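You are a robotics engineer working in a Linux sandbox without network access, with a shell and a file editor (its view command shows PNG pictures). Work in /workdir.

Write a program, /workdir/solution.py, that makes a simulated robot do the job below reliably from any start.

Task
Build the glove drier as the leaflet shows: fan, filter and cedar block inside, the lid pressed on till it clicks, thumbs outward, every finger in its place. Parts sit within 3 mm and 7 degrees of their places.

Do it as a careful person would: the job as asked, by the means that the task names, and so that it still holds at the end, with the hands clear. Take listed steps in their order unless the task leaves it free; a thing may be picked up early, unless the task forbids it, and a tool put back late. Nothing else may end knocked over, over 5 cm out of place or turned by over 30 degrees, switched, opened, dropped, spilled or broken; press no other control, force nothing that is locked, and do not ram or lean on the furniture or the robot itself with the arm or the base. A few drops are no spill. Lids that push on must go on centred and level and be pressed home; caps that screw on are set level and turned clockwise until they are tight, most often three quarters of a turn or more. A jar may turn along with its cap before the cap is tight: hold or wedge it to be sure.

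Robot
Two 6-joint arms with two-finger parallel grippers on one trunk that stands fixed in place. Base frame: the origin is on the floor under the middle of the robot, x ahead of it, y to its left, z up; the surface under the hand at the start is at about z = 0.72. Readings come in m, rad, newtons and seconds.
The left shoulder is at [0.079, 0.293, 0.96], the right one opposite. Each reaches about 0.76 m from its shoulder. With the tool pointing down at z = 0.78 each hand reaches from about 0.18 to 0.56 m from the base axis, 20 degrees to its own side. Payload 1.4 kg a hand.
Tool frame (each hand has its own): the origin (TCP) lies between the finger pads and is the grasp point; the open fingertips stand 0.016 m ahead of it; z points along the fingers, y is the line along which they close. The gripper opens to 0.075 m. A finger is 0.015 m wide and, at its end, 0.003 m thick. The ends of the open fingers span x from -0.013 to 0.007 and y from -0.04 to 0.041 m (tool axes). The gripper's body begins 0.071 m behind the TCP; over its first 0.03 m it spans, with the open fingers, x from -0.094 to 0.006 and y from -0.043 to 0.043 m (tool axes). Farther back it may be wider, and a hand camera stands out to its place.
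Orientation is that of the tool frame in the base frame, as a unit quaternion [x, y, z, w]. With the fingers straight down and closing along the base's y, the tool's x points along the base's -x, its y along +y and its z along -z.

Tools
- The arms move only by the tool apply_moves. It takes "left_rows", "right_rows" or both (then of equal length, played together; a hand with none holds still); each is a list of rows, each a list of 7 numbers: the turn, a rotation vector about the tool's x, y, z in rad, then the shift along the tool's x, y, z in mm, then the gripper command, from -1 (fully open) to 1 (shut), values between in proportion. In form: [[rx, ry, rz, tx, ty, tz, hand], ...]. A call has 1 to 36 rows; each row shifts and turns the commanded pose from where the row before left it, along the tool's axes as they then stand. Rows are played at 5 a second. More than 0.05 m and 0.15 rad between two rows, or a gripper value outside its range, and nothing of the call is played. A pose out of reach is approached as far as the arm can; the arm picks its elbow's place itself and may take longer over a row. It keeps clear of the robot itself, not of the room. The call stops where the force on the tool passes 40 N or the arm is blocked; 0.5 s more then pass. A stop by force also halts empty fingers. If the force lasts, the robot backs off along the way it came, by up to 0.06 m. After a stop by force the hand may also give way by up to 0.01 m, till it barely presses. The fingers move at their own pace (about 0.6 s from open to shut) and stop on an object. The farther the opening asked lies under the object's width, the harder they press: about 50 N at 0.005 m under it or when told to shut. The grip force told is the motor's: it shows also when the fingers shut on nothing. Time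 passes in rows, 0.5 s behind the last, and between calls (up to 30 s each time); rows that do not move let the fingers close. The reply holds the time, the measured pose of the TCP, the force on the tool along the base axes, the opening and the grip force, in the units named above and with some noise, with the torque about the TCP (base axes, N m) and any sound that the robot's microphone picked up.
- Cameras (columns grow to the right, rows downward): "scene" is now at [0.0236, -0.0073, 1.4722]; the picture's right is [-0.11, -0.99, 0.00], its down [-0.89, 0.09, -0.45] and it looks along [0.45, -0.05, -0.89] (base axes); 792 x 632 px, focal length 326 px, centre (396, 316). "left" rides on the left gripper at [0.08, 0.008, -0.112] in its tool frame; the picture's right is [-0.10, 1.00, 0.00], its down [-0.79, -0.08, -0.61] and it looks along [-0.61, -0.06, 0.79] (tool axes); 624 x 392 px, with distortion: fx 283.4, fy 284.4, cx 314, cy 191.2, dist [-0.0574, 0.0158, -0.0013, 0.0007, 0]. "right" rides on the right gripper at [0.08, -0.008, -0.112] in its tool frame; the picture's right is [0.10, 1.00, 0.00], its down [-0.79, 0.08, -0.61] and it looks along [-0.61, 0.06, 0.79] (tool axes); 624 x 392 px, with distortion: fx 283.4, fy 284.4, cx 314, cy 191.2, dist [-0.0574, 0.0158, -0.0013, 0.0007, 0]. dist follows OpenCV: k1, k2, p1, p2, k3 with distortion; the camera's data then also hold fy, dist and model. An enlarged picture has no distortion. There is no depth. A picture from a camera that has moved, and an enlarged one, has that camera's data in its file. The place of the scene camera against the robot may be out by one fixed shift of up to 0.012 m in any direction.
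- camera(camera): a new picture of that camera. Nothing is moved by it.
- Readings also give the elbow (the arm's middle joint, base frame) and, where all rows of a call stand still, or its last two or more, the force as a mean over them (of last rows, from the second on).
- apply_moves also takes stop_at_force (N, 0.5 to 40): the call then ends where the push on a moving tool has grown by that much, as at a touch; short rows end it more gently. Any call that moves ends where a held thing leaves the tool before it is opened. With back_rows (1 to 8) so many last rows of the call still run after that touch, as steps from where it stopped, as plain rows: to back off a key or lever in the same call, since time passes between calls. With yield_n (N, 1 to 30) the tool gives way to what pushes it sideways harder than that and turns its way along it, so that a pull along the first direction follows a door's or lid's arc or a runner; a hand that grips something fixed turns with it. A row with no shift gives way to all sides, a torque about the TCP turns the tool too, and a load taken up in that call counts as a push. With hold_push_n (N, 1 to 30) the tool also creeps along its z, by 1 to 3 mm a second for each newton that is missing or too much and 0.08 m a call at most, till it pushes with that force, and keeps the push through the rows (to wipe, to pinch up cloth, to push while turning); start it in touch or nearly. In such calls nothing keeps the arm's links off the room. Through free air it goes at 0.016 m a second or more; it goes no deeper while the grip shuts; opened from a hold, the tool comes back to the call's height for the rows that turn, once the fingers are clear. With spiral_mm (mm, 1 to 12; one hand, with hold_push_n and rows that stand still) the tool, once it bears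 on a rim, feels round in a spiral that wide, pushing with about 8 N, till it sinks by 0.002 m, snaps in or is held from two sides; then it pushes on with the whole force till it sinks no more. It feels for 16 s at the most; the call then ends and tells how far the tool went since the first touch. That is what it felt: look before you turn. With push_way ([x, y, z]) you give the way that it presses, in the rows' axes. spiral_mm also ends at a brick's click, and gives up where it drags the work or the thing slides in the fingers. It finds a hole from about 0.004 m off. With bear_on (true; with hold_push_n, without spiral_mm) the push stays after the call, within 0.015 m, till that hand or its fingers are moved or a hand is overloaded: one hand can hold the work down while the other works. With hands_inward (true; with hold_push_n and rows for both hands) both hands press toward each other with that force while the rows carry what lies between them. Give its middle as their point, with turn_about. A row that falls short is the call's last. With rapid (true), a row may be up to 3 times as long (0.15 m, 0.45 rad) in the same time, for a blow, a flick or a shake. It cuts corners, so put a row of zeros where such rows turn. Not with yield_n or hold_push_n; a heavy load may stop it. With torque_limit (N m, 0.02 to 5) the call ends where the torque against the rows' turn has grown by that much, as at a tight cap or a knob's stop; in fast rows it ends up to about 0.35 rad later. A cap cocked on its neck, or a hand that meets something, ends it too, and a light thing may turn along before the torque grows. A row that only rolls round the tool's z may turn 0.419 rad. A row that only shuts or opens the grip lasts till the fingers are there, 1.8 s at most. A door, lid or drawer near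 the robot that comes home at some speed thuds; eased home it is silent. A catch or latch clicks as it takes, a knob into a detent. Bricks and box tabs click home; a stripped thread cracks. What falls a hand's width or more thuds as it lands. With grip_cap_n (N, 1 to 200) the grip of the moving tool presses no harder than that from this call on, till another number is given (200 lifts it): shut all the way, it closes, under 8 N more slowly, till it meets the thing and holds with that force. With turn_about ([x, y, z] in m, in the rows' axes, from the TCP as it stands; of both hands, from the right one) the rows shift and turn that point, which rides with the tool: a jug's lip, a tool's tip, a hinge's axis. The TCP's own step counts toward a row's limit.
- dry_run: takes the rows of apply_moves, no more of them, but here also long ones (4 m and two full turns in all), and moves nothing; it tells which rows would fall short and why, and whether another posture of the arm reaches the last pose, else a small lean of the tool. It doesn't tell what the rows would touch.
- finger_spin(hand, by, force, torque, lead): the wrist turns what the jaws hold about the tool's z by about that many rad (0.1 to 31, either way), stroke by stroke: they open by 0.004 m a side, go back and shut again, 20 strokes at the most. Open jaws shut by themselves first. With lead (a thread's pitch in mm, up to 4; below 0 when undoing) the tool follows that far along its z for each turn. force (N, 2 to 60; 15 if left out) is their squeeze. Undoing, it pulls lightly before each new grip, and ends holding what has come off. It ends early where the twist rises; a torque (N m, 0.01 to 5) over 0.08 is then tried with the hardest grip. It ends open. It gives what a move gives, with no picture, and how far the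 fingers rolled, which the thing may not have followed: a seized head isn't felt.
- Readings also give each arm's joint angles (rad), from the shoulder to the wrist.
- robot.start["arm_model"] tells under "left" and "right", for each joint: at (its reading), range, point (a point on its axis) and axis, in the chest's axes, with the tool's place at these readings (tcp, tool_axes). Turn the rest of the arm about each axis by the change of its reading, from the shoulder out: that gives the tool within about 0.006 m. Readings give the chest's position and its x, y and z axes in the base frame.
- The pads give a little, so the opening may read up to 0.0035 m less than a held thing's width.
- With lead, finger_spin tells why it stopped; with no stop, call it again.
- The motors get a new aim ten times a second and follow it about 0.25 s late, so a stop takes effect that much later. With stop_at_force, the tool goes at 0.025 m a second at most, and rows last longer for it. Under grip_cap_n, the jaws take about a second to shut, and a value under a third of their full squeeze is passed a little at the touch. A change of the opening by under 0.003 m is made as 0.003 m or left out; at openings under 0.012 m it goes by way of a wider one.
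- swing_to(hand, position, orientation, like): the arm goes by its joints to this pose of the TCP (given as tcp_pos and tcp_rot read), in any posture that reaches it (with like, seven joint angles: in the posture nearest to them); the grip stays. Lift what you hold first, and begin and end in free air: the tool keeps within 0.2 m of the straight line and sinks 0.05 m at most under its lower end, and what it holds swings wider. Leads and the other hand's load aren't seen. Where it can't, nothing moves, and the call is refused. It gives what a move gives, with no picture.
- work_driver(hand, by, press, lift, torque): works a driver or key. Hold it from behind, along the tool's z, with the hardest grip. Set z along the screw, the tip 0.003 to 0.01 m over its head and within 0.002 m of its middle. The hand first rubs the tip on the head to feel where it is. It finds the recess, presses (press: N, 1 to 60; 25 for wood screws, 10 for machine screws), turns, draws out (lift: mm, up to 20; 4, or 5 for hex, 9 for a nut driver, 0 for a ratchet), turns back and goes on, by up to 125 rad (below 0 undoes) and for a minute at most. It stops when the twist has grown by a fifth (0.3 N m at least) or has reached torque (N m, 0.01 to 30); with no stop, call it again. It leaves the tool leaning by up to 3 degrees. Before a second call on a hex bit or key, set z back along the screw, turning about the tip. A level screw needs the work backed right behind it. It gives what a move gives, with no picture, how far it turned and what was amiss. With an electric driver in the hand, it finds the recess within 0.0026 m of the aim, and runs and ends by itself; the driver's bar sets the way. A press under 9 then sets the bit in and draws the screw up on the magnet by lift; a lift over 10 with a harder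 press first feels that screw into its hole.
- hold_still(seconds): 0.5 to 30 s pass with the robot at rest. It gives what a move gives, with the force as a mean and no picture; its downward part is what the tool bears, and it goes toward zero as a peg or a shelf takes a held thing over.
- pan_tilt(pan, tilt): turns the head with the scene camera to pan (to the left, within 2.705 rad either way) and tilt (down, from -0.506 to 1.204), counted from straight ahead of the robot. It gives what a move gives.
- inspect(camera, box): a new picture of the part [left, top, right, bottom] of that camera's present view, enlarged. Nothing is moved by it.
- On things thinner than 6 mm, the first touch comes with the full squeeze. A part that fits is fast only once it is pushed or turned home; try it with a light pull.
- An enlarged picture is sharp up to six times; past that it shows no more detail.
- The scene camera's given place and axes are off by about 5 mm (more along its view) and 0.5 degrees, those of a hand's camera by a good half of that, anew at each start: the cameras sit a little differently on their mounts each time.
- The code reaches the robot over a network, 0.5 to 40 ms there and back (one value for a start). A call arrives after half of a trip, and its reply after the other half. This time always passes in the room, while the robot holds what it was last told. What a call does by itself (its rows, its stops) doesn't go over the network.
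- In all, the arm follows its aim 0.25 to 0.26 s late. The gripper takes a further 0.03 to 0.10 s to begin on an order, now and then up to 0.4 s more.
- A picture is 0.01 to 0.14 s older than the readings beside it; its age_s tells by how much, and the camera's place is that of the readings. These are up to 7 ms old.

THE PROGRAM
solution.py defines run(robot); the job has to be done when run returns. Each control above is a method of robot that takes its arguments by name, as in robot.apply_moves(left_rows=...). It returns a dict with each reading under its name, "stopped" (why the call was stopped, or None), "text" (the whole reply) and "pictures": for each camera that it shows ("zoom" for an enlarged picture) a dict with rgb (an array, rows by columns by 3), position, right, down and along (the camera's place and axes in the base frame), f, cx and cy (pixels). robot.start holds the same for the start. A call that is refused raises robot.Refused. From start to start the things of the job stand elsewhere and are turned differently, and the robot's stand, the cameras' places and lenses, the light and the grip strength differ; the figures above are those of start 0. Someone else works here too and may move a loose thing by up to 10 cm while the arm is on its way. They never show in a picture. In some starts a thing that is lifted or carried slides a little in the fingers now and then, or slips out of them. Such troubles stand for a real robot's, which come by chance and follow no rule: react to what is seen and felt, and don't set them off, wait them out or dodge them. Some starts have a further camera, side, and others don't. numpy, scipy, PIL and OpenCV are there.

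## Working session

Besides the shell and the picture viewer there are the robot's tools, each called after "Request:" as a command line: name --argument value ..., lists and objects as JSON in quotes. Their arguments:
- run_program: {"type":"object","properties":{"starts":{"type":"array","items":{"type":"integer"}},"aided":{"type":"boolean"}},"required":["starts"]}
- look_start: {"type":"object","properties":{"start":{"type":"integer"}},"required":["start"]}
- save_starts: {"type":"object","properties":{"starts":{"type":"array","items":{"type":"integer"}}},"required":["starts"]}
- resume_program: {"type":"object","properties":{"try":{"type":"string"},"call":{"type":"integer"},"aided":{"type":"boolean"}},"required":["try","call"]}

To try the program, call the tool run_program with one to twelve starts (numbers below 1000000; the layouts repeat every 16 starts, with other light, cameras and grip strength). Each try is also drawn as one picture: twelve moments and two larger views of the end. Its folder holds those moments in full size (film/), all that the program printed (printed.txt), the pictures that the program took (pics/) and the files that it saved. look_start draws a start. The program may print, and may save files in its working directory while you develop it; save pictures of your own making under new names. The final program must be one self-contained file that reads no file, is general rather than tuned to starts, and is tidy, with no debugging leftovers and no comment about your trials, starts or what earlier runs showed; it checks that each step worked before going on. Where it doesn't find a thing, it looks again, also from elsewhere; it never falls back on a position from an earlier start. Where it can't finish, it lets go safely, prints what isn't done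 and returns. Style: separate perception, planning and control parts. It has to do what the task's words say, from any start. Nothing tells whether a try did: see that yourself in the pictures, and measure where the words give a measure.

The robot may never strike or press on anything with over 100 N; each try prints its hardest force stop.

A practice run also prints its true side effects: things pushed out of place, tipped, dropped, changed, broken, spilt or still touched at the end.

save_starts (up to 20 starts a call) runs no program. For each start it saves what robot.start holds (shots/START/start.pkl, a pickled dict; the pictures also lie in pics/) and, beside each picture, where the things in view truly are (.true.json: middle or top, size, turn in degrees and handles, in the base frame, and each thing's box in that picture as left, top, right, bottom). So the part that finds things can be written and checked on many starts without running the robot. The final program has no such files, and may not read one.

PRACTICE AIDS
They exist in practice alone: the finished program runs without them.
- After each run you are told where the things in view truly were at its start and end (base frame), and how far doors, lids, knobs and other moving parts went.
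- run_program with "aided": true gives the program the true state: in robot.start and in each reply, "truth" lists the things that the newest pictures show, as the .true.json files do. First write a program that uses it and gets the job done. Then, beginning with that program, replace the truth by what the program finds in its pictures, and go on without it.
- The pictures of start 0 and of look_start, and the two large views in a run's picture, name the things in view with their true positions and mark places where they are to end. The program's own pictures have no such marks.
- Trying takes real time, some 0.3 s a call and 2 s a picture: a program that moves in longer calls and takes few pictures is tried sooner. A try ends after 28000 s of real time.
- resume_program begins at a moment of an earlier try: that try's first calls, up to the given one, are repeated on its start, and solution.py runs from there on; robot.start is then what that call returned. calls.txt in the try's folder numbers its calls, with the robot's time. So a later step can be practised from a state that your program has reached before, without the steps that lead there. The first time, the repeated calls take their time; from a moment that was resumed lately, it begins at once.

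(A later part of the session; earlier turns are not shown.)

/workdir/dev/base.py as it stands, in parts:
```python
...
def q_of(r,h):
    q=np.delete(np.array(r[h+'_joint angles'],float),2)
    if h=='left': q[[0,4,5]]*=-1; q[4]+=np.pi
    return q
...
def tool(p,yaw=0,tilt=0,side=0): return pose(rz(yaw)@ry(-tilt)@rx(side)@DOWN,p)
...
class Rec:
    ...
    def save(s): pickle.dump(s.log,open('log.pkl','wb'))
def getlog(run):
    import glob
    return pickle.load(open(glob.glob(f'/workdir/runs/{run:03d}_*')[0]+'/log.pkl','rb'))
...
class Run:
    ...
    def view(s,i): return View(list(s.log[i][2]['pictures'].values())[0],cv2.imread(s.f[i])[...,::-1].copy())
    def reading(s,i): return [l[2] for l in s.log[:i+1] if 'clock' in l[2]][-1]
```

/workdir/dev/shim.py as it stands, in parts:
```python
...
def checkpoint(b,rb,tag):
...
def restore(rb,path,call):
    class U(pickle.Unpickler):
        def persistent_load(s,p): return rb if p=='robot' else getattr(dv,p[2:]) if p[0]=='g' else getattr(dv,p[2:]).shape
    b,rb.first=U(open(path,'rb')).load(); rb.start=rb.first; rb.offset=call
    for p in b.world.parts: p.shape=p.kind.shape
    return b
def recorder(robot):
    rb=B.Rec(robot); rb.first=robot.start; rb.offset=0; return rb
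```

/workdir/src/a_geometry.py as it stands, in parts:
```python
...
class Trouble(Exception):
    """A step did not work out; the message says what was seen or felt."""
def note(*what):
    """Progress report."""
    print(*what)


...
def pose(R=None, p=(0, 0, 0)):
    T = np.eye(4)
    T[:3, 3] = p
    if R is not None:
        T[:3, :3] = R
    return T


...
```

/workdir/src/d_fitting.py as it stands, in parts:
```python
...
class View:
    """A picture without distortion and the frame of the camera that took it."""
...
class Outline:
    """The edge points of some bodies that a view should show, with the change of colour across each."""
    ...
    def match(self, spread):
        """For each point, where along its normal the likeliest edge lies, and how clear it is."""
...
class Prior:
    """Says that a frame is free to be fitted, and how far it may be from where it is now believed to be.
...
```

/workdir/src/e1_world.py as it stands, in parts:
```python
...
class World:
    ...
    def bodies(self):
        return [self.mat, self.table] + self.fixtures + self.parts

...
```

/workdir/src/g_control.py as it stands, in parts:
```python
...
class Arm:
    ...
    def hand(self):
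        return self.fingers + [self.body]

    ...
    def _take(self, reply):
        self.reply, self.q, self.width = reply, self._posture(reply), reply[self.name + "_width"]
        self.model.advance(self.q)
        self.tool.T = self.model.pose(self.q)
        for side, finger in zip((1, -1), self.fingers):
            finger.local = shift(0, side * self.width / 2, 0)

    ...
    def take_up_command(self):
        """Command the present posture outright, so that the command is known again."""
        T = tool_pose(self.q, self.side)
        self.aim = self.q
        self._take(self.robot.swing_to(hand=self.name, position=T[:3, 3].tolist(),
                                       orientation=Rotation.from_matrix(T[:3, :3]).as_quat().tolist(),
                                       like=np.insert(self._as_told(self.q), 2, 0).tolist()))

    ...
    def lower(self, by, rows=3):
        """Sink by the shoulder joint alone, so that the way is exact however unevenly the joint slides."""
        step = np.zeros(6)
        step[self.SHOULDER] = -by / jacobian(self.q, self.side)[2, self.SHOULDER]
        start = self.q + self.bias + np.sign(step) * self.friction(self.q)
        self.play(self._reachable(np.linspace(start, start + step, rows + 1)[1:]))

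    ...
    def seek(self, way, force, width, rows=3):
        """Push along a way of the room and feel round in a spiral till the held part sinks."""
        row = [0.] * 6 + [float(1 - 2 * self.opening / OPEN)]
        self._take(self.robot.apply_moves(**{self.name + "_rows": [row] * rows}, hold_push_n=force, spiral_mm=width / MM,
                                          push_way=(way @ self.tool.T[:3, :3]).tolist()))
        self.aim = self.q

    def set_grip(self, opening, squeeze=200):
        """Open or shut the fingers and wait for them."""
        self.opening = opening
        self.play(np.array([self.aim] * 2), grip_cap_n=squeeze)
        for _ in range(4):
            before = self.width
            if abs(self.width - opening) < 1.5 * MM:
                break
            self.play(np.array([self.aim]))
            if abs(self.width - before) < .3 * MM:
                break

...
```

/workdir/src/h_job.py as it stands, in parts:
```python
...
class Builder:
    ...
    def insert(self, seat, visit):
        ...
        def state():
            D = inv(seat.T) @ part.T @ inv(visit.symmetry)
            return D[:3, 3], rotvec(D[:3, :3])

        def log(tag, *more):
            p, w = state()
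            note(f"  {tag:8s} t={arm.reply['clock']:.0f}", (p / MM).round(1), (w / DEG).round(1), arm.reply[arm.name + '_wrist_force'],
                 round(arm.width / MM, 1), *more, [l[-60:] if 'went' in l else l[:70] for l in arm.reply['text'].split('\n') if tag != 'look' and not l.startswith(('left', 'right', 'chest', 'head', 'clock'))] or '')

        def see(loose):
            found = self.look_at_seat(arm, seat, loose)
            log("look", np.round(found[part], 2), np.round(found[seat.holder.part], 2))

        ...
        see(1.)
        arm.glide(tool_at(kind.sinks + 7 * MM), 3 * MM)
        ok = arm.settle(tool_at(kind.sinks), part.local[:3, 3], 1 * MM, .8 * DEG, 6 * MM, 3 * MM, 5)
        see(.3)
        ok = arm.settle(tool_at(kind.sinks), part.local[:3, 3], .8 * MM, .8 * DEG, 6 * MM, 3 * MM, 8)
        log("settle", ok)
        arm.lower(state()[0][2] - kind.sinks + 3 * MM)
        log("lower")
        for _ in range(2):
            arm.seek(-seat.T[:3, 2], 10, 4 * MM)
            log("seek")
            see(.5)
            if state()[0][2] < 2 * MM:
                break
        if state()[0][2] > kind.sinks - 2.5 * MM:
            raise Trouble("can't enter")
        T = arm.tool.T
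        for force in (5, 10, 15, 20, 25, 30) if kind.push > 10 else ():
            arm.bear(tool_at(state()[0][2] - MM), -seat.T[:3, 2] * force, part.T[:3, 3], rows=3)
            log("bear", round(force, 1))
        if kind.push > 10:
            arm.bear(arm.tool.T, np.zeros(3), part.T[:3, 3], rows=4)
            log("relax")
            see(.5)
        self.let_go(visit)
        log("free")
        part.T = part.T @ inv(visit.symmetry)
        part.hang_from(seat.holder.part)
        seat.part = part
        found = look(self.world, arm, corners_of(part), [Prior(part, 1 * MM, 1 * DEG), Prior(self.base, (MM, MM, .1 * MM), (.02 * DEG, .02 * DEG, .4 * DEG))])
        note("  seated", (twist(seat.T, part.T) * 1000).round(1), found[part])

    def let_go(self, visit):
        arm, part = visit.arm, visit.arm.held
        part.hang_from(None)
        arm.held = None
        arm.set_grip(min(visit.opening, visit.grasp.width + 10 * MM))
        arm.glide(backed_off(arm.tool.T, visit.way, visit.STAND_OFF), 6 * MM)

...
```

```bash
cd /workdir; cat runs/015_start0/log.txt | cut -c1-250
```

```text
CHECKPOINT 1 call 91
filter right cost 0.16  grasp z [ 0.26  0.   -0.97] y [0. 1. 0.] 0.026000000000000002 0 0.026000000000000002 0
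    [1] [ 0 -2  1  5 -1  0] ag 0.92 [  0  -2  -2  -4 -53 -14] e-t [ 0.2 -1.7 -2.5] [0.407, -0.45, 0.743] -176.0 9
  at grasp True [ 0.7 -0.5  0.3 -2.5  0.4  5.5]
  shut 7.5 [ -0.6   1.4   0.6 -10.5  -5.2   5.9]
    [2] [ 0  0  0  0  1 -1] ag 0.95 [-1  0  0 -8 -2  4] e-t [-0.7 -1.4 -2.3] [0.409, -0.45, 0.766] -177.0 10
  arrive   t=125 [-4.8  0.7 51.1] [-0.1  0.6 -0.1] [-1.2, -1.3, 2.2] 7.5 
    [3] [0 1 0 4 2 1] ag 0.89 [ 0  0  0 10 -2 -2] e-t [ 1.2 -0.2 -1.2] [0.465, -0.079, 0.804] -90.0 1
  look     t=125 [-4.  0. 51.] [-0.9  0.7 -0.3] [-1.2, -1.3, 2.2] 7.5 [  0.93 320.  ] [  0.88 320.  ] 
    [4] [ 0  1  0 -2 -1  0] ag 0.9 [ 0  0  0  1 -1  0] e-t [ 1.7  0.1 -1.5] [0.472, -0.076, 0.8] -90.0 1
  look     t=131 [ 4.   3.4 46.6] [ 0.1 -1.1  0.2] [-0.2, 0.1, -0.4] 7.5 [  0.89 320.  ] [  0.87 320.  ] 
  settle   t=134 [ 2.7  1.8 46.5] [-0.2 -0.8  0.1] [-1.5, -0.3, -1.0] 7.5 True 
  lower    t=135 [-0.  -0.2 38.3] [-0.8  0.   0.1] [-1.3, -0.1, 0.8] 7.5 
  seek     t=139 [ 1.2  0.5 21.1] [-1.   0.5  0.1] [-0.1, 0.8, 2.6] 7.5 ['ight tool went since the first touch: [0.0011, 0.0, -0.0089]', 'stopped in row 3 (right hand): it sank and bears again, or is held fro']
    [5] [-1 -1  0  3 -2  1] ag 0.77 [ 0  0  0 -8  9  5] e-t [ 2.4 -0.2 -4. ] [0.47, -0.079, 0.777] -90.0 15
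  look     t=139 [ 2.4 -0.2 21.1] [-0.6  0.9 -0.1] [-0.1, 0.8, 2.6] 7.5 [  0.58 310.  ] [  0.79 320.  ] 
  seek     t=152 [ 3.4  0.4 12.8] [-0.3  0.4 -0.1] [-1.1, -0.1, 3.1] 7.5 [' tool went since the first touch: [-0.0002, 0.0001, -0.0088]', 'stopped in row 3 (right hand): it sank and bears again, or is held fro']
    [6] [ 1  0  0 -3  3  1] ag 0.74 [ 0  0  0 -8 11 12] e-t [ 3.4  0.4 -6.9] [0.469, -0.079, 0.771] -90.0 23
  look     t=152 [ 2.1  0.5 12.2] [ 0.4  1.2 -0.6] [-1.1, -0.1, 3.1] 7.5 [  0.5 286. ] [  0.78 320.  ] 
  free     t=156 [ 2.1  0.5 12.2] [ 0.4  1.2 -0.6] [2.9, 0.8, -1.8] 18.5 
    [7] [ 0  1 -1  2  3  3] ag 0.82 [  0   0   0 -11   4  11] e-t [ 3.2  0.7 -6. ] [0.469, -0.079, 0.77] -90.0 23
  seated [ 1.6  0.8 12.1 -3.5 25.2 -0.3] (np.float64(0.7062130869627146), np.float64(320.0))
CHECKPOINT 2 call 128
fan left cost 1.23  grasp z [-0.38  0.   -0.92] y [-0. -1. -0.] 0.07400000000000001 0 0.07400000000000001 0
    [8] [ 0 -1  0 -3  3  1] ag 0.64 [ 0 -1  0 -2 -2  0] e-t [-0.2 -0.7 -0. ] [0.417, 0.377, 0.741] 118.0 0
  at grasp True [  1.5  -0.7   0.9   8.5 -12.1   9.1]
  shut 53.7 [  1.5  -0.6   0.9   8.3 -12.3   8.5]
    [9] [0 1 0 0 1 2] ag 0.68 [ 0  0  0 -3 -1  1] e-t [ 0.3 -1.2  0.2] [0.415, 0.377, 0.761] 118.0 1
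  arrive   t=185 [-5.4  3.2 29.6] [ 0.3  0.6 -0.4] [0.2, 0.2, 0.9] 53.7 
    [10] [-1  0  0  0  3  2] ag 0.7 [  0   0   1   5 -41  -2] e-t [ 1.2 -0.9 -1.5] [0.465, 0.004, 0.783] 166.0 1
  look     t=185 [-3.9  3.  28.5] [-1.  -1.1 -0.7] [0.2, 0.2, 0.9] 53.7 [  0.84 260.  ] [  0.78 320.  ] 
    [11] [-1  0  0 -3 -1 -2] ag 0.68 [ 0  0  0  1 -1  0] e-t [ 1.2 -1.  -1.6] [0.469, 0.002, 0.779] 167.0 2
  look     t=190 [-0.1  1.1 24.4] [-0.3 -0.8 -0. ] [-3.4, 2.6, -0.4] 53.7 [  0.83 260.  ] [  0.76 320.  ] 
  settle   t=197 [ 0.1 -0.6 23.7] [-0.6 -0.6 -0.2] [3.8, -3.1, -1.6] 53.7 False 
  lower    t=199 [-1.1 -0.3 20.8] [-0.5 -0.5 -0.2] [0.2, 0.2, 4.4] 53.7 
  seek     t=202 [ 1.3 -1.7 -0.4] [-0.7 -1.  -0.2] [-1.6, 1.6, 2.5] 53.7 ['t tool went since the first touch: [0.002, -0.0012, -0.0218]', 'stopped in row 3 (left hand): it sank and bears again, or is held from']
    [12] [ 0  1  1  0  1 -1] ag 0.59 [ 1  0 -1  0 -1  0] e-t [ 1.3 -0.9 -1.1] [0.47, 0.0, 0.753] 167.0 1
  look     t=202 [ 0.9 -0.7 -1. ] [-0.7 -1.  -0.4] [-1.6, 1.6, 2.5] 53.7 [  0.65 216.  ] [  0.62 211.  ] 
  free     t=206 [ 0.9 -0.7 -1. ] [-0.7 -1.  -0.4] [4.3, -2.9, -0.8] 65.8 
    [13] [ 1  0  0 -3  2  0] ag 0.73 [ 0  0  0 11 13  0] e-t [ 1.2 -1.2 -0.9] [0.47, 0.0, 0.753] 166.0 0
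  seated [ 0.9 -0.8 -0.8 -1.8 -4.5 -6.7] (np.float64(0.8033957601209846), np.float64(320.0))
CHECKPOINT 3 call 171
lid right cost 0.79  grasp z [ 0.19  0.33 -0.92] y [-0.87  0.5   0.  ] 0.046 0 0.046 0
    [14] [ 1 -1  1 -2 -4 -3] ag 0.76 [ 1 -1 -1  2  3  3]
  at grasp False [-0.5 -3.6  0.3 -3.2 -7.3  0.3]
  shut 27.0 [-0.4 -2.9  0.4 -9.4 -7.2  1.1]
    [15] [ 1  0  1 -4 -2 -6] ag 0.72 [ 0  0  0 10  0  0]
  arrive   t=236 [ 1.6 -2.4 24.1] [-0.3  0.4 -0.9] [-5.1, -2.1, 2.8] 26.7 
    [16] [-1  2 -1  1  3  1] ag 0.86 [  1   0   2  12  99 -32]
  look     t=236 [ 0.2 -3.5 23.3] [-6.   2.1 -0. ] [-5.1, -2.1, 2.8] 26.7 [  0.67 320.  ] [  1. 109.] 
    [17] [ 0 -1  0  3  0  2] ag 0.71 [  0   0   0   5 -12   4]
  look     t=242 [ 1.5 -0.7 17.6] [ 0.6 -0.2 -0.5] [-3.0, -3.7, 5.5] 26.7 [  0.26 320.  ] [  0.67 146.  ] 
  settle   t=249 [ 1.9 -0.5 16. ] [ 0.9  0.  -0.4] [-6.1, -5.8, 7.9] 26.7 False 
  lower    t=250 [ 2.  -1.8 15.5] [ 0.8  0.5 -0.6] [-4.8, -3.2, 6.2] 26.7 
  seek     t=267 [ 2.6 -1.  12.1] [ 3.   1.3 -1.4] [2.1, 1.1, 9.2] 26.7 ['t tool went since the first touch: [0.0004, 0.0006, -0.0035]']
    [18] [-1  2  0 -3 -5  1] ag 0.7 [ -1   0  -1  -1  31 -11]
  look     t=267 [ 1.5  0.4 14.1] [ 1.7  1.9 -0.7] [2.1, 1.1, 9.2] 26.7 [  0.21 320.  ] [  0.69 142.  ] 
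  seek     t=284 [ 1.   0.7 11.3] [ 2.2  2.  -1.4] [2.1, 0.9, 8.1] 27.0 ['ht tool went since the first touch: [0.0001, 0.0002, -0.001]']
    [19] [-1  0 -1  1 -3 -2] ag 0.71 [ 0  0 -1 -5 17 -9]
  look     t=284 [ 0.9  0.  13.3] [ 1.6  2.3 -0.3] [2.1, 0.9, 8.1] 27.0 [  0.28 320.  ] [  0.66 141.  ] 
Traceback (most recent call last):
  File "solution.py", line 9, in run
    for k,seat in list(enumerate(b.steps[:13]))[1:]: checkpoint(b,rb,k); b.do(seat)
                                                                         ~~~~^^^^^^
  File "/workdir/src/h_job.py", line 163, in do
    self.insert(seat, second)
    ~~~~~~~~~~~^^^^^^^^^^^^^^
  File "/workdir/src/h_job.py", line 113, in insert
    raise Trouble("can't enter")
dv.Trouble: can't enter
```

```bash
cd /tmp/w; cat > t9.py <<'E'
import sys; sys.path.insert(0,'/workdir/dev')
from shim import *
class RB: pass
R=B.Run(15); rb=RB(); b=restore(rb,'/workdir/runs/015_start0/ck_1.pkl',91); w=b.world
def resid(sights):
    out=[]
    for s in sights:
        o=Outline(*s,300); _,off,cl=o.match(1.5); out.append((off,cl))
    off,cl=map(np.concatenate,zip(*out)); return np.sum(cl*np.minimum(off**2,2.25))/cl.sum()
ids=R.ids
for n in (1,3,4,8,10,14,16):
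    i=ids[2*n-2]; name=R.log[i][1]['camera']; arm=b.arms[name=='right']; arm._take(R.reading(i))
    res=[]
    for k in (.98,.99,1,1.01,1.02):
        arm.tool.T=arm.model.pose(arm.q); v=R.view(i); V=View(v.img,v.f*k,v.c,arm.eye)
        tr=[w.mat]+[p for p in w.parts if p.kind not in (FILTER,FAN,LID,CEDAR)]; sc=w.bodies()+arm.hand()
        p=Prior(arm.tool,.005,.02); fit([(V,tr,sc)],[p],(6,5,3,2,1.3,1.3),300); res.append(resid([(V,tr,sc)]))
    print(n,name,v.f,v.c,np.round(res,3))
E
python t9.py
```

```text
1 right 266.6 [314.3 187.8] [0.051 0.039 0.041 0.058 0.073]
3 right 266.6 [314.3 187.8] [0.572 0.584 0.614 0.688 0.761]
4 right 266.6 [314.3 187.8] [0.557 0.589 0.62  0.738 0.814]
8 left 266.6 [314.3 187.8] [0.863 0.872 0.945 1.025 1.024]
10 left 266.6 [314.3 187.8] [0.833 0.746 0.684 0.675 0.71 ]
14 right 266.6 [314.3 187.8] [0.631 0.596 0.583 0.596 0.636]
16 right 266.6 [314.3 187.8] [0.694 0.664 0.623 0.604 0.633]
```

```bash
cd /workdir/runs/015_start0; python -c "
import cv2,numpy as np
ims=[cv2.imread(f'ov/{k:03d}.jpg') for k in (4,11,16)]
cv2.imwrite('/tmp/a.png',np.vstack(ims))"; cat /workdir/dev/pshapes.py | head -30 | cut -c1-260; cat /workdir/dev/ba.py | cut -c1-200; cat /workdir/dev/D.json | head -c 1500
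```

```text
# parametric shapes for dimension fitting
WHITE,GREY,BLACK,WOOD,FELT=(228,228,226),(175,175,178),(48,48,50),(212,180,122),(62,100,72)
D=dict(mx0=-230,mx1=110,my=438,mb=2.5,pr=4,ph=9,bx=8,by=15,bh=10,bpx=-45,bpy=300,rx0=-168,rx1=-128,ry0=-360,ry1=-376,rw=3.4,rh=10,
 wall=3.2,floor=6,dr=19,dh=10,pinr=3,pinh=32,cy=90,cix=16,ciy=26,ct=3,ch=15,cl=12,sy=-80,sg=4.6,st=3,sx=43,sh=32,
 lz=6,lt=4,kr=14,kh=20,gx=9,gy=15,gh=14,gp=70,gc=1.5,ox=5.5,oy=11,
 wh=44,wr=4,wx=8.5,wy=14.5,wc=1.5,pt0=14,pt=12,pfz=4,py0=-47,py1=76,pb=22,pz=66,pz0=42,pzt=48,pzt0=38,pys=48,pgr=4,pgh=12,pg0=-37,pgp=24,pgt=63,pro=1.2,
 wro=.8,pc=.8,kc=2,fr=28,fi=22,hr=6.5,hh=22,hi=3.2,cr=1.2,ff=5)
def peg(r,z0,z1,at,c=.8): return lathe([(r,z0),(r,z1-c),(r-c,z1)],at,16)
def spigot(x,y,z0,z1,c,at=0): return np.r_[box(x,y,(z0,z1-c)),box(x-c,y-c,(z1-c,z1))]+(0,at,0)
def make(name,d):
    g=type('g',(),d)
    if name=='mat':
        S=[Solid(box((g.mx0,g.mx1),g.my,(-9,-.1)),WOOD),Solid(box((g.mx0+g.mb,g.mx1-g.mb),g.my-g.mb,(-1,0)),FELT)]
        S+=[Solid(peg(g.pr,0,g.ph,(55,s*(195+50*k))),WOOD) for s in (1,-1) for k in range(5)]
        S+=[Solid(spigot(g.bx,g.by,0,g.bh,1.5)+(g.bpx,s*g.bpy,0),WOOD) for s in (1,-1)]
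        S+=[Solid(box((g.rx0,g.rx1),(y-g.rw,y+g.rw),(0,g.rh)),WOOD) for y in (g.ry0,g.ry1)]
        return Shape(S,3*MM)
    if name=='table': return Shape([Solid(box((-272,600),596,(-40,-9)),WOOD,traced=False)])
    if name=='base':
        w=g.wall; S=[Solid(box(55-w,140-w,(0,g.floor)),WHITE,traced=False)]
        for s in (1,-1):
            S+=[Solid(box((s*(55-w),s*55),140,(0,46)),WHITE,g.wro),Solid(box(55,(s*(140-w),s*140),(0,46)),WHITE,g.wro)]
            S+=[Solid(box(g.cix+g.ct,(g.cy+s*g.ciy,g.cy+s*(g.ciy+g.ct)),(g.floor,g.ch)),WHITE)]
            for t in (1,-1):
                S+=[Solid(box((t*g.cix,t*(g.cix+g.ct)),(g.cy+s*g.ciy,g.cy+s*g.cl),(g.floor,g.ch)),WHITE),Solid(box((t*g.sx,t*(55-w)),(g.sy+s*g.sg,g.sy+s*(g.sg+g.st)),(g.floor,g.sh)),WHITE)]
        S+=[Solid(lathe([(g.dr,g.floor),(g.dr,g.dh)],sides=32),BLACK),Solid(peg(g.pinr,g.dh,g.pinh,(0,0)),(120,120,120))]
        return Shape(S,2*MM)
    if name=='lid':
        t=g.lt; S=[Solid(box(55,140,(0,t)),GREY,.6),Solid(box(50,135,(-g.lz,0)),GREY,traced=False),Solid(lathe([(g.kr,t),(g.kr,t+g.kh-g.kc),(g.kr-g.kc,t+g.kh)],sides=32),WHITE)]
        for s in (1,-1): S+=[Solid(spigot(g.gx,g.gy,t,t+g.gh,g.gc,s*g.gp),(150,150,153)),Solid(box(g.ox,g.oy,(t+g.gh-1,t+g.gh+.05))+(0,s*g.gp,0),BLACK,paint=True)]
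from t1 import *
from scipy.spatial import cKDTree
def bundle(D,free,make,sights,priors,spreads,most=500,sig=3.,names=None,verbose=True):
    bodies={id(b):b for s in sights for b in list(s[1])+list(s[2]) if b.name in names}.values()
    D0=dict(D)
    for spread in spreads:
        SH={n:make(n,D) for n in names}
        for b in bodies: b.shape=SH[b.name]
        trees={n:cKDTree(np.c_[s.edge_points,s.edge_solid]) for n,s in SH.items() if len(s.edge_points)}; disp={n:{} for n in names}
        for k,p in enumerate(free):
            for n in USES[p]:
                if n not in trees: continue
                a=SH[n]; b=make(n,{**D,p:D[p]+.01}); key=lambda s:np.c_[s.edge_points,s.edge_solid,(s.edge_normals.sum(1))*.01]
                j=cKDTree(key(b)).query(key(a))[1]; d=(b.edge_points[j]-a.edge_points); d-=a.edge_ways*(d*a.edge_ways).sum(1)[:,None]; d[norm(d)>.1*MM]=0
                disp[n][k]=(d/.01,(b.edge_radius[j]-a.edge_radius)/.01)
        N=6*len(priors); H=np.zeros((N+len(free),)*2); g=np.zeros(len(H)); tot=[]
        for k,p in enumerate(priors): H[6*k:6*k+6,6*k:6*k+6]=p.information; g[6*k:6*k+6]=-p.information@p.offset()
        for k,p in enumerate(free): H[N+k,N+k]=sig**-2+20; g[N+k]=-(D[p]-D0[p])/sig**2
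        for s in sights:
            o=Outline(*s,most)
            if not len(o): continue
            goal,miss,cl=o.match(spread); w=o.world()
            act=[k for k,p in enumerate(priors) if o.view.frame.hangs_from(p.frame) or any(b.hangs_from(p.frame) for b in o.bodies)]
            J=np.c_[edge_jacobian(o,w,[priors[k] for k in act]),np.zeros((len(w),len(free)))]; cols=np.r_[[6*k+i for k in act for i in range(6)],N+np.arange(len(free))].astype(int)
            for bi,b in enumerate(o.bodies):
                m=np.flatnonzero(o.own==bi)
                if b.name not in trees or not len(m): continue
                sh=b.shape; dd=norm(o.local[m,None]-sh.edge_points[None]) if len(m)*len(sh.edge_points)<3e6 else None
                j=np.abs(dd-sh.edge_radius).argmin(1); bul=unit(o.local[m]-sh.edge_points[j])
                for k,(d,dr) in disp[b.name].items():
                    J[m,6*len(act)+k]=((o.view.project(w[m]+(d[j]+bul*dr[j,None])@b.T[:3,:3].T*.01)-o.view.project(w[m]))*o.normal[m]).sum(1)/.01
            wt=cl/(1+(miss/(.6*spread))**2)**2/(.5**2+(.05*MM*o.pixels_per_m)**2)
            H[np.ix_(cols,cols)]+=J.T@(J*wt[:,None]); g[cols]+=J.T@(miss*wt); tot.append(((cl>0)&(abs(miss)<1)).mean())
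        x=np.linalg.solve(H,g)
        for k,p in enumerate(priors): p.step(x[6*k:6*k+6])
        for k,p in enumerate(free): D[p]=float(D[p]+np.clip(x[N+k],-1.5,1.5))
        print('spread',spread,'inl',np.mean(tot).round(3),'step',np.abs(x[N:]).max().round(2) if free else '',flush=True)
    sd=np.sqrt(np.diag(np.linalg.inv(H)))[N:]
    print(', '.join(f'{p}={D[p]:.2f}'+('?' if s>.15 else '') for p,s in zip(free,sd)))
    SH={n:make(n,D) for n in names}
    for b in bodies: b.shape=SH[b.name]
USES={}
def uses(D,make,names):
    for n in names:
        class Spy(dict): pass
        base=make(n,D)
        for p in D:
            USES.setdefault(p,[])
            s=make(n,{**D,p:D[p]+.05})
            if s.planes.shape!=base.planes.shape or not np.allclose(np.sort(s.planes[:,3]),np.sort(base.planes[:,3]),atol=1e-8) or [x.radius for x in s.solids]!=[x.radius for x in base.solids]: USES[p
{"mx0": -230.32595662787122, "mx1": 109.85126328104343, "my": 440.37922579834725, "mb": 4.15826485195695, "pr": 4.0593185070882125, "ph": 10.163595144640773, "bx": 8.598030710605956, "by": 14.598953287663301, "bh": 12.329960495249871, "bpx": -44.81611646781052, "bpy": 300.36450226231267, "rx0": -164.90625316588057, "rx1": -125.13879336862236, "ry0": -362.42307025144913, "ry1": -378.0133311029073, "rw": 3.096662255291581, "rh": 8.36839658494542, "wall": 4.310232278707877, "floor": 8.015595973844418, "dr": 18.833913306681506, "dh": 12.34905743812881, "pinr": 2.630434894337311, "pinh": 34.26030305683689, "cy": 88.14144186213973, "cix": 15.660455953500287, "ciy": 25.68310896493383, "ct": 2.794583862381985, "ch": 16.045705101253688, "cl": 12.17598641272508, "sy": -80.01146359192681, "sg": 4.318365120811364, "st": 4.189298517577649, "sx": 43.00162293622923, "sh": 35.323431582772855, "lz": 6, "lt":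 4, "kr": 13.971790214053778, "kh": 20.175214579520024, "gx": 9.039612205447591, "gy": 15.071849456187019, "gh": 18.040289518339787, "gp": 72.11868211893687, "gc": 1.253255361552547, "ox": 4.8918599051119385, "oy": 10.92013547999206, "wh": 40.38961615711608, "wr": 4.680811445466941, "wx": 9.001361724554481, "wy": 14.982246354505818, "wc": 1.1743024275342209, "pt0": 13.845539345971517, "pt": 14.05661931033227, "pfz": 5.43829894743972, "py0": -47.87968192852774, "py1": 75.19468501816793, "pb": 21.804413124477787, "pz": 61.058483296954, "pz0": 30.98497525775527, "pzt": 37.023295103776675, "pz
```

View /tmp/a.png

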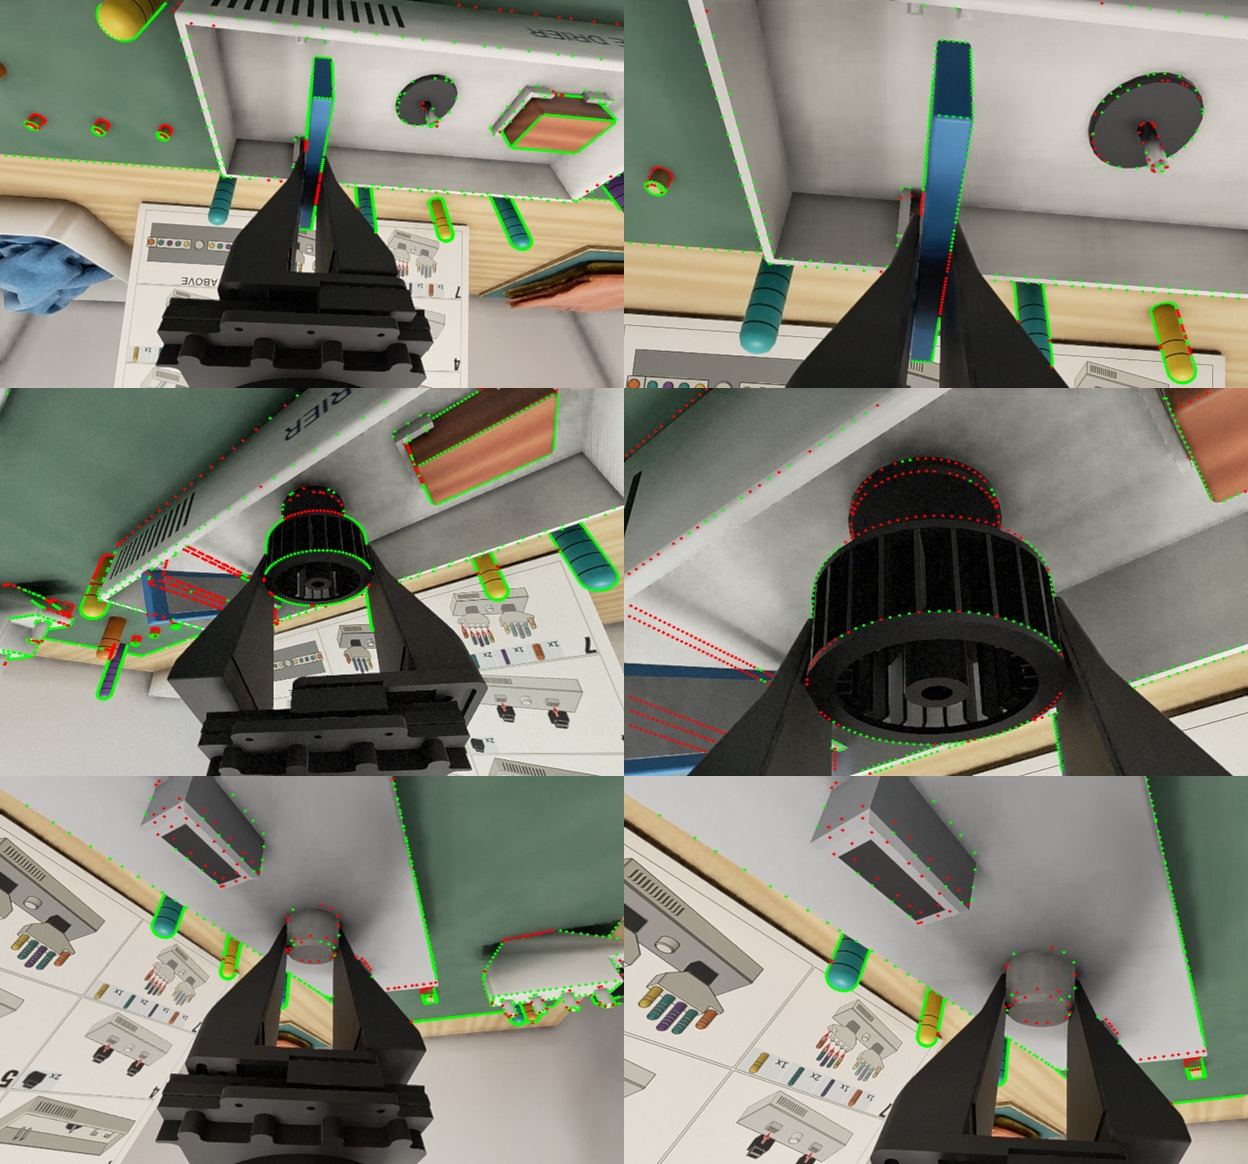

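```bash
cd /workdir; cat > solution.py <<'E'
import sys; sys.path.insert(0,'/workdir/dev')
from shim import *
def run(robot):
    rb=recorder(robot)
    try:
        b=restore(rb,'/workdir/runs/014_start0/ck_1.pkl',91)
        for k,seat in list(enumerate(b.steps[:13]))[3:]: checkpoint(b,rb,k); b.do(seat)
    except Exception: dv.note(traceback.format_exc())
    finally: rb.save()
E
```

```text
(no output)
```

Request:
resume_program --try "014_start0" --call 91 --aided true

```text
start 0: the program ran to its end; ended at 174 s after 34 calls; force stops 0; side effects: gd lid is still touched; picture: runs/016_start0/film.png
truly, at the start (base frame, m): glove drier base middle [0.47, 0.0, 0.752], turned -90.0 degrees; fan wheel middle [0.417, 0.377, 0.741], turned 118.0 degrees; air filter middle [0.407, -0.45, 0.743], turned -176.0 degrees; cedar block middle [0.262, -0.438, 0.741], turned -174.0 degrees; wrist tube middle [0.248, 0.256, 0.758], turned 47.0 degrees; drier palm middle [0.303, 0.202, 0.768], turned 180.0 degrees; little finger tube middle [0.615, 0.081, 0.745], turned -97.0 degrees; medium finger tube middle [0.33, 0.286, 0.761], turned 118.0 degrees; long finger tube middle [0.525, 0.195, 0.766], turned -90.0 degrees; medium finger tube middle [0.589, -0.013, 0.752], turned 60.0 degrees; thumb tube middle [0.302, 0.339, 0.753], turned 152.0 degrees; wrist tube middle [0.254, -0.376, 0.758], turned 45.0 degrees; drier palm middle [0.392, -0.288, 0.768], turned 68.0 degrees; little finger tube middle [0.422, -0.165, 0.754], turned 26.0 degrees; medium finger tube middle [0.575, 0.128, 0.761], turned -97.0 degrees; long finger tube middle [0.525, -0.395, 0.766], turned -90.0 degrees
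truly, at the end (base frame, m): glove drier base middle [0.471, 0.0, 0.752], turned -90.0 degrees; fan wheel middle [0.417, 0.377, 0.741], turned 118.0 degrees; cedar block middle [0.471, 0.089, 0.749], turned -90.0 degrees; wrist tube middle [0.248, 0.256, 0.758], turned 47.0 degrees; drier palm middle [0.303, 0.202, 0.768], turned 180.0 degrees; little finger tube middle [0.615, 0.081, 0.745], turned -97.0 degrees; medium finger tube middle [0.33, 0.286, 0.761], turned 118.0 degrees; long finger tube middle [0.525, 0.195, 0.766], turned -90.0 degrees; medium finger tube middle [0.589, -0.013, 0.752], turned 60.0 degrees; thumb tube middle [0.302, 0.339, 0.753], turned 152.0 degrees; drier palm middle [0.392, -0.288, 0.768], turned 68.0 degrees; little finger tube middle [0.422, -0.165, 0.754], turned 26.0 degrees; medium finger tube middle [0.575, 0.128, 0.761], turned -97.0 degrees; medium finger tube middle [0.565, -0.148, 0.761], turned 60.0 degrees; glove drier lid middle [0.471, 0.0, 0.785], turned 90.0 degrees; green work board middle [0.41, 0.0, 0.73], turned -90.0 degrees
```

```bash
cd /workdir; cat runs/016_start0/log.txt | cut -c1-250
```

```text
CHECKPOINT 3 call 91
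lid right cost 0.8  grasp z [ 0.19  0.33 -0.92] y [-0.87  0.5   0.  ] 0.046 0 0.046 0
    [1] [ 0 -1 -1 -4 -1 -3] ag 0.79 [ 1 -1  0  3  4  7] e-t [ 1.5 -1.3  0.7] [0.29, 0.022, 0.744] 89.0 0
  at grasp True [ 0.5 -0.2 -0.6 -0.1  0.   3.1]
  shut 26.7 [-0.2  0.2 -0.4 -0.7 -1.  -0.9]
    [2] [ 0  0 -1 -1  0 -5] ag 0.77 [1 0 0 1 4 3] e-t [ 2.1 -1.6  0.6] [0.287, 0.018, 0.764] 89.0 1
  arrive   t=124 [-1.6 -4.5 17.6] [-0.6  0.2 -0.7] [-4.5, -2.4, -1.6] 26.7 
    [3] [0 2 0 2 0 0] ag 0.91 [0 0 0 0 1 0] e-t [ 0.2 -0.5 -0.2] [0.468, -0.003, 0.801] 89.0 1
  look     t=124 [-2.7 -3.3 17.4] [-0.7  0.2 -0.8] [-4.5, -2.4, -1.6] 26.7 [  0.86 320.  ] [0. 0.] 
    [4] [ 0  0  0 -1 -1 -1] ag 0.92 [ 0  0  0 -1  1 -1] e-t [-0.5 -0.5  0.5] [0.471, 0.0, 0.794] 90.0 0
  look     t=130 [ 0.4 -0.3 11.1] [ 0.1  0.2 -0. ] [-0.5, -1.2, -1.7] 26.7 [  0.84 320.  ] [  1. 112.] 
  settle   t=131 [ 1.4  0.7 11.4] [ 0.3 -0.   0. ] [0.2, -1.0, -1.2] 26.7 True 
  lower    t=132 [-0.5 -0.5  4.6] [-0.1  0.6  0. ] [-0.6, -1.4, 0.4] 26.7 
  seek     t=150 [ 1.2 -0.4 -0.9] [ 1.7 -0.3 -0.2] [-0.7, 1.0, 7.3] 26.7 [' tool went since the first touch: [0.0001, -0.0002, -0.0003]']
    [5] [-2  1 -2  1 -7  0] ag 0.92 [ 0  0  0  2 39 -6] e-t [-0.2 -0.3 -0.5] [0.471, 0.0, 0.786] 90.0 0
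  look     t=150 [ 0.1 -0.   2.1] [-0.1  0.3  0. ] [-0.7, 1.0, 7.3] 26.7 [  0.82 320.  ] [  1. 110.] 
  seek     t=168 [ 0.1 -0.1  1.4] [ 1.5 -0.6  0.1] [-0.6, 1.1, 7.2] 26.7 [' tool went since the first touch: [0.0001, -0.0004, -0.0003]']
    [6] [ 0  0  0  2 -3  1] ag 0.91 [ 0  0  0 -1 29 -5] e-t [ 0.1 -0.4 -0.8] [0.471, 0.0, 0.786] 90.0 0
  look     t=168 [ 0.4 -0.   1.8] [0.1 0.1 0.3] [-0.6, 1.1, 7.2] 26.7 [  0.74 320.  ] [  0.99 143.  ] 
  bear     t=169 [-0.2 -0.3  0.5] [0.2 0.  0.4] [2.2, 1.3, 13.4] 26.7 5 
  bear     t=171 [-0.7 -0.5 -0. ] [0.2 0.1 0.3] [-2.1, -2.3, 17.0] 26.7 10 
  bear     t=172 [-2.7 -2.  -2.6] [-0.1  0.5  0.3] [-1.1, 0.3, 21.8] 26.7 15 
  bear     t=173 [-4.6 -3.6 -7.5] [-0.4  1.   0.2] [-2.2, -1.2, 25.1] 26.7 20 ['heard: snap']
Traceback (most recent call last):
  File "solution.py", line 7, in run
    for k,seat in list(enumerate(b.steps[:13]))[3:]: checkpoint(b,rb,k); b.do(seat)
                                                                         ~~~~^^^^^^
  File "/workdir/src/h_job.py", line 163, in do
    self.insert(seat, second)
    ~~~~~~~~~~~^^^^^^^^^^^^^^
  File "/workdir/src/h_job.py", line 116, in insert
    arm.bear(tool_at(state()[0][2] - MM), -seat.T[:3, 2] * force, part.T[:3, 3], rows=3)
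    ~~~~~~~~^^^^^^^^^^^^^^^^^^^^^^^^^^^^^^^^^^^^^^^^^^^^^^^^^^^^^^^^^^^^^^^^^^^^^^^^^^^^
  File "/workdir/src/g_control.py", line 179, in bear
    self.play(np.linspace(self.aim, self._reachable(aim), rows + 1)[1:])
    ~~~~~~~~~^^^^^^^^^^^^^^^^^^^^^^^^^^^^^^^^^^^^^^^^^^^^^^^^^^^^^^^^^^^
  File "/workdir/src/g_control.py", line 75, in play
    raise Trouble(f"the {self.name} arm was stopped: {self.reply['stopped']}")
dv.Trouble: the right arm was stopped: stopped in row 3 (right hand): the arm was blocked; the commanded pose is now the measured one
```

```bash
cd /tmp/w; cat > t10.py <<'E'
import sys; sys.path.insert(0,'/workdir/dev')
from shim import *
L=B.getlog(16)
print([k for k in L[-2][2] if not k.startswith(('left','right'))], {k:v for k,v in L[-2][2].items() if k in('heard','sound','sounds')})
for n,k,r in L[-7:]:
    if n!='apply_moves': continue
    rows=np.array(k['right_rows']); print(len(rows),rows[:,:6].sum(0).round(3),'F',r['right_wrist_force'],'M',r['right_moment'],r['right_tcp_pos'],B.q_of(r,'right'),r['stopped'])
E
python t10.py
```

```text
['stopped', 'text', 'clock', 'chest position', 'chest axes', 'head pan, tilt', 'heard', 'truth', 'pictures'] {'heard': 'snap'}
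3 [-0.009  0.078  0.025 27.138  8.744 12.347] F [2.2, 1.3, 13.4] M [-0.14, 0.43, -0.08] [0.4697, 0.0073, 0.8038] [ 0.611  0.796  1.464  0.396  1.37  -0.396] None
3 [-0.025  0.084  0.014 25.103  6.41  15.335] F [-2.1, -2.3, 17.0] M [0.23, 0.02, -0.08] [0.4687, 0.0071, 0.8016] [ 0.613  0.799  1.466  0.396  1.37  -0.394] None
3 [-0.02   0.07   0.011 23.689  6.419 12.091] F [-1.1, 0.3, 21.8] M [-0.04, 0.12, -0.05] [0.4665, 0.0057, 0.7985] [ 0.613  0.801  1.471  0.398  1.37  -0.394] None
3 [-0.017  0.06   0.009 20.821  5.024 12.714] F [-2.2, -1.2, 25.1] M [0.0, 0.28, -0.01] [0.4644, 0.0052, 0.7936] [ 0.613  0.81   1.475  0.396  1.368 -0.393] None
3 [-0.023  0.069  0.009 23.716  6.214 17.055] F [-1.6, -0.4, 4.4] M [-0.29, 0.09, -0.11] [0.4692, 0.009, 0.8043] [ 0.614  0.792  1.47   0.386  1.368 -0.393] stopped in row 3 (right hand): the arm was blocked; the commanded pose is now the measured one
```

```bash
cd /workdir
python - <<'E'
s=open('src/h_job.py').read()
a=s.index('        for _ in range(2):\n            arm.seek'); b=s.index('        self.let_go(visit)\n        log("free")')
s=s[:a]+'''        arm.lower(4 * MM)
        log("lower")
        if state()[0][2] > kind.sinks - 3.5 * MM:
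            arm.seek(-seat.T[:3, 2], 10, 4 * MM)
            log("seek")
        see(.5)
        if state()[0][2] > kind.sinks - 2.5 * MM:
            raise Trouble("can't enter")
        for force in (8, 14, 20, 30) if kind.push > 10 else ():
            arm.push(-seat.T[:3, 2], force, 10)
            log(f"push {force}", arm.reply.get("heard"))
            if arm.reply.get("heard"):
                break
        see(.5)
        arm.take_up_command()
'''+s[b:]
open('src/h_job.py','w').write(s)
s=open('src/g_control.py').read()
s=s.replace('''    def set_grip(self''','''    def push(self, way, force, rows=3):
        row = [0.] * 6 + [float(1 - 2 * self.opening / OPEN)]
        self._take(self.robot.apply_moves(**{self.name + "_rows": [row] * rows}, hold_push_n=force,
                                          push_way=(way @ self.tool.T[:3, :3]).tolist()))
        self.aim = self.q

    def set_grip(self''')
open('src/g_control.py','w').write(s)
E
```

```text
(no output)
```

Request:
resume_program --try "014_start0" --call 91 --aided true

```text
start 0: the program ran to its end; ended at 811 s after 480 calls; force stops 0; side effects: none; picture: runs/017_start0/film.png
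truly, at the start (base frame, m): glove drier base middle [0.47, 0.0, 0.752], turned -90.0 degrees; fan wheel middle [0.417, 0.377, 0.741], turned 118.0 degrees; air filter middle [0.407, -0.45, 0.743], turned -176.0 degrees; cedar block middle [0.262, -0.438, 0.741], turned -174.0 degrees; wrist tube middle [0.248, 0.256, 0.758], turned 47.0 degrees; drier palm middle [0.303, 0.202, 0.768], turned 180.0 degrees; little finger tube middle [0.615, 0.081, 0.745], turned -97.0 degrees; medium finger tube middle [0.33, 0.286, 0.761], turned 118.0 degrees; long finger tube middle [0.525, 0.195, 0.766], turned -90.0 degrees; medium finger tube middle [0.589, -0.013, 0.752], turned 60.0 degrees; thumb tube middle [0.302, 0.339, 0.753], turned 152.0 degrees; wrist tube middle [0.254, -0.376, 0.758], turned 45.0 degrees; drier palm middle [0.392, -0.288, 0.768], turned 68.0 degrees; little finger tube middle [0.422, -0.165, 0.754], turned 26.0 degrees; medium finger tube middle [0.575, 0.128, 0.761], turned -97.0 degrees; long finger tube middle [0.525, -0.395, 0.766], turned -90.0 degrees
truly, at the end (base frame, m): glove drier base middle [0.471, 0.001, 0.752], turned -90.0 degrees; fan wheel middle [0.417, 0.377, 0.741], turned 118.0 degrees; air filter middle [0.407, -0.45, 0.743], turned -176.0 degrees; cedar block middle [0.472, 0.09, 0.749], turned -90.0 degrees; wrist tube middle [0.516, 0.164, 0.744], turned 89.0 degrees; drier palm middle [0.642, 0.074, 0.771], turned 2.0 degrees; little finger tube middle [0.639, 0.075, 0.727], turned -51.0 degrees; medium finger tube middle [0.597, 0.123, 0.733], turned 66.0 degrees; long finger tube middle [0.525, 0.196, 0.766], turned -96.0 degrees; medium finger tube middle [0.597, 0.197, 0.732], turned 100.0 degrees; thumb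 tube middle [0.935, 0.283, 0.729], turned -170.0 degrees; wrist tube middle [0.472, -0.071, 0.809], turned 90.0 degrees; drier palm middle [0.472, -0.084, 0.859], turned -90.0 degrees; medium finger tube middle [0.613, 0.163, 0.728], turned 92.0 degrees; long finger tube middle [0.599, 0.145, 0.734], turned 63.0 degrees; medium finger tube middle [0.565, -0.148, 0.761], turned 60.0 degrees
```

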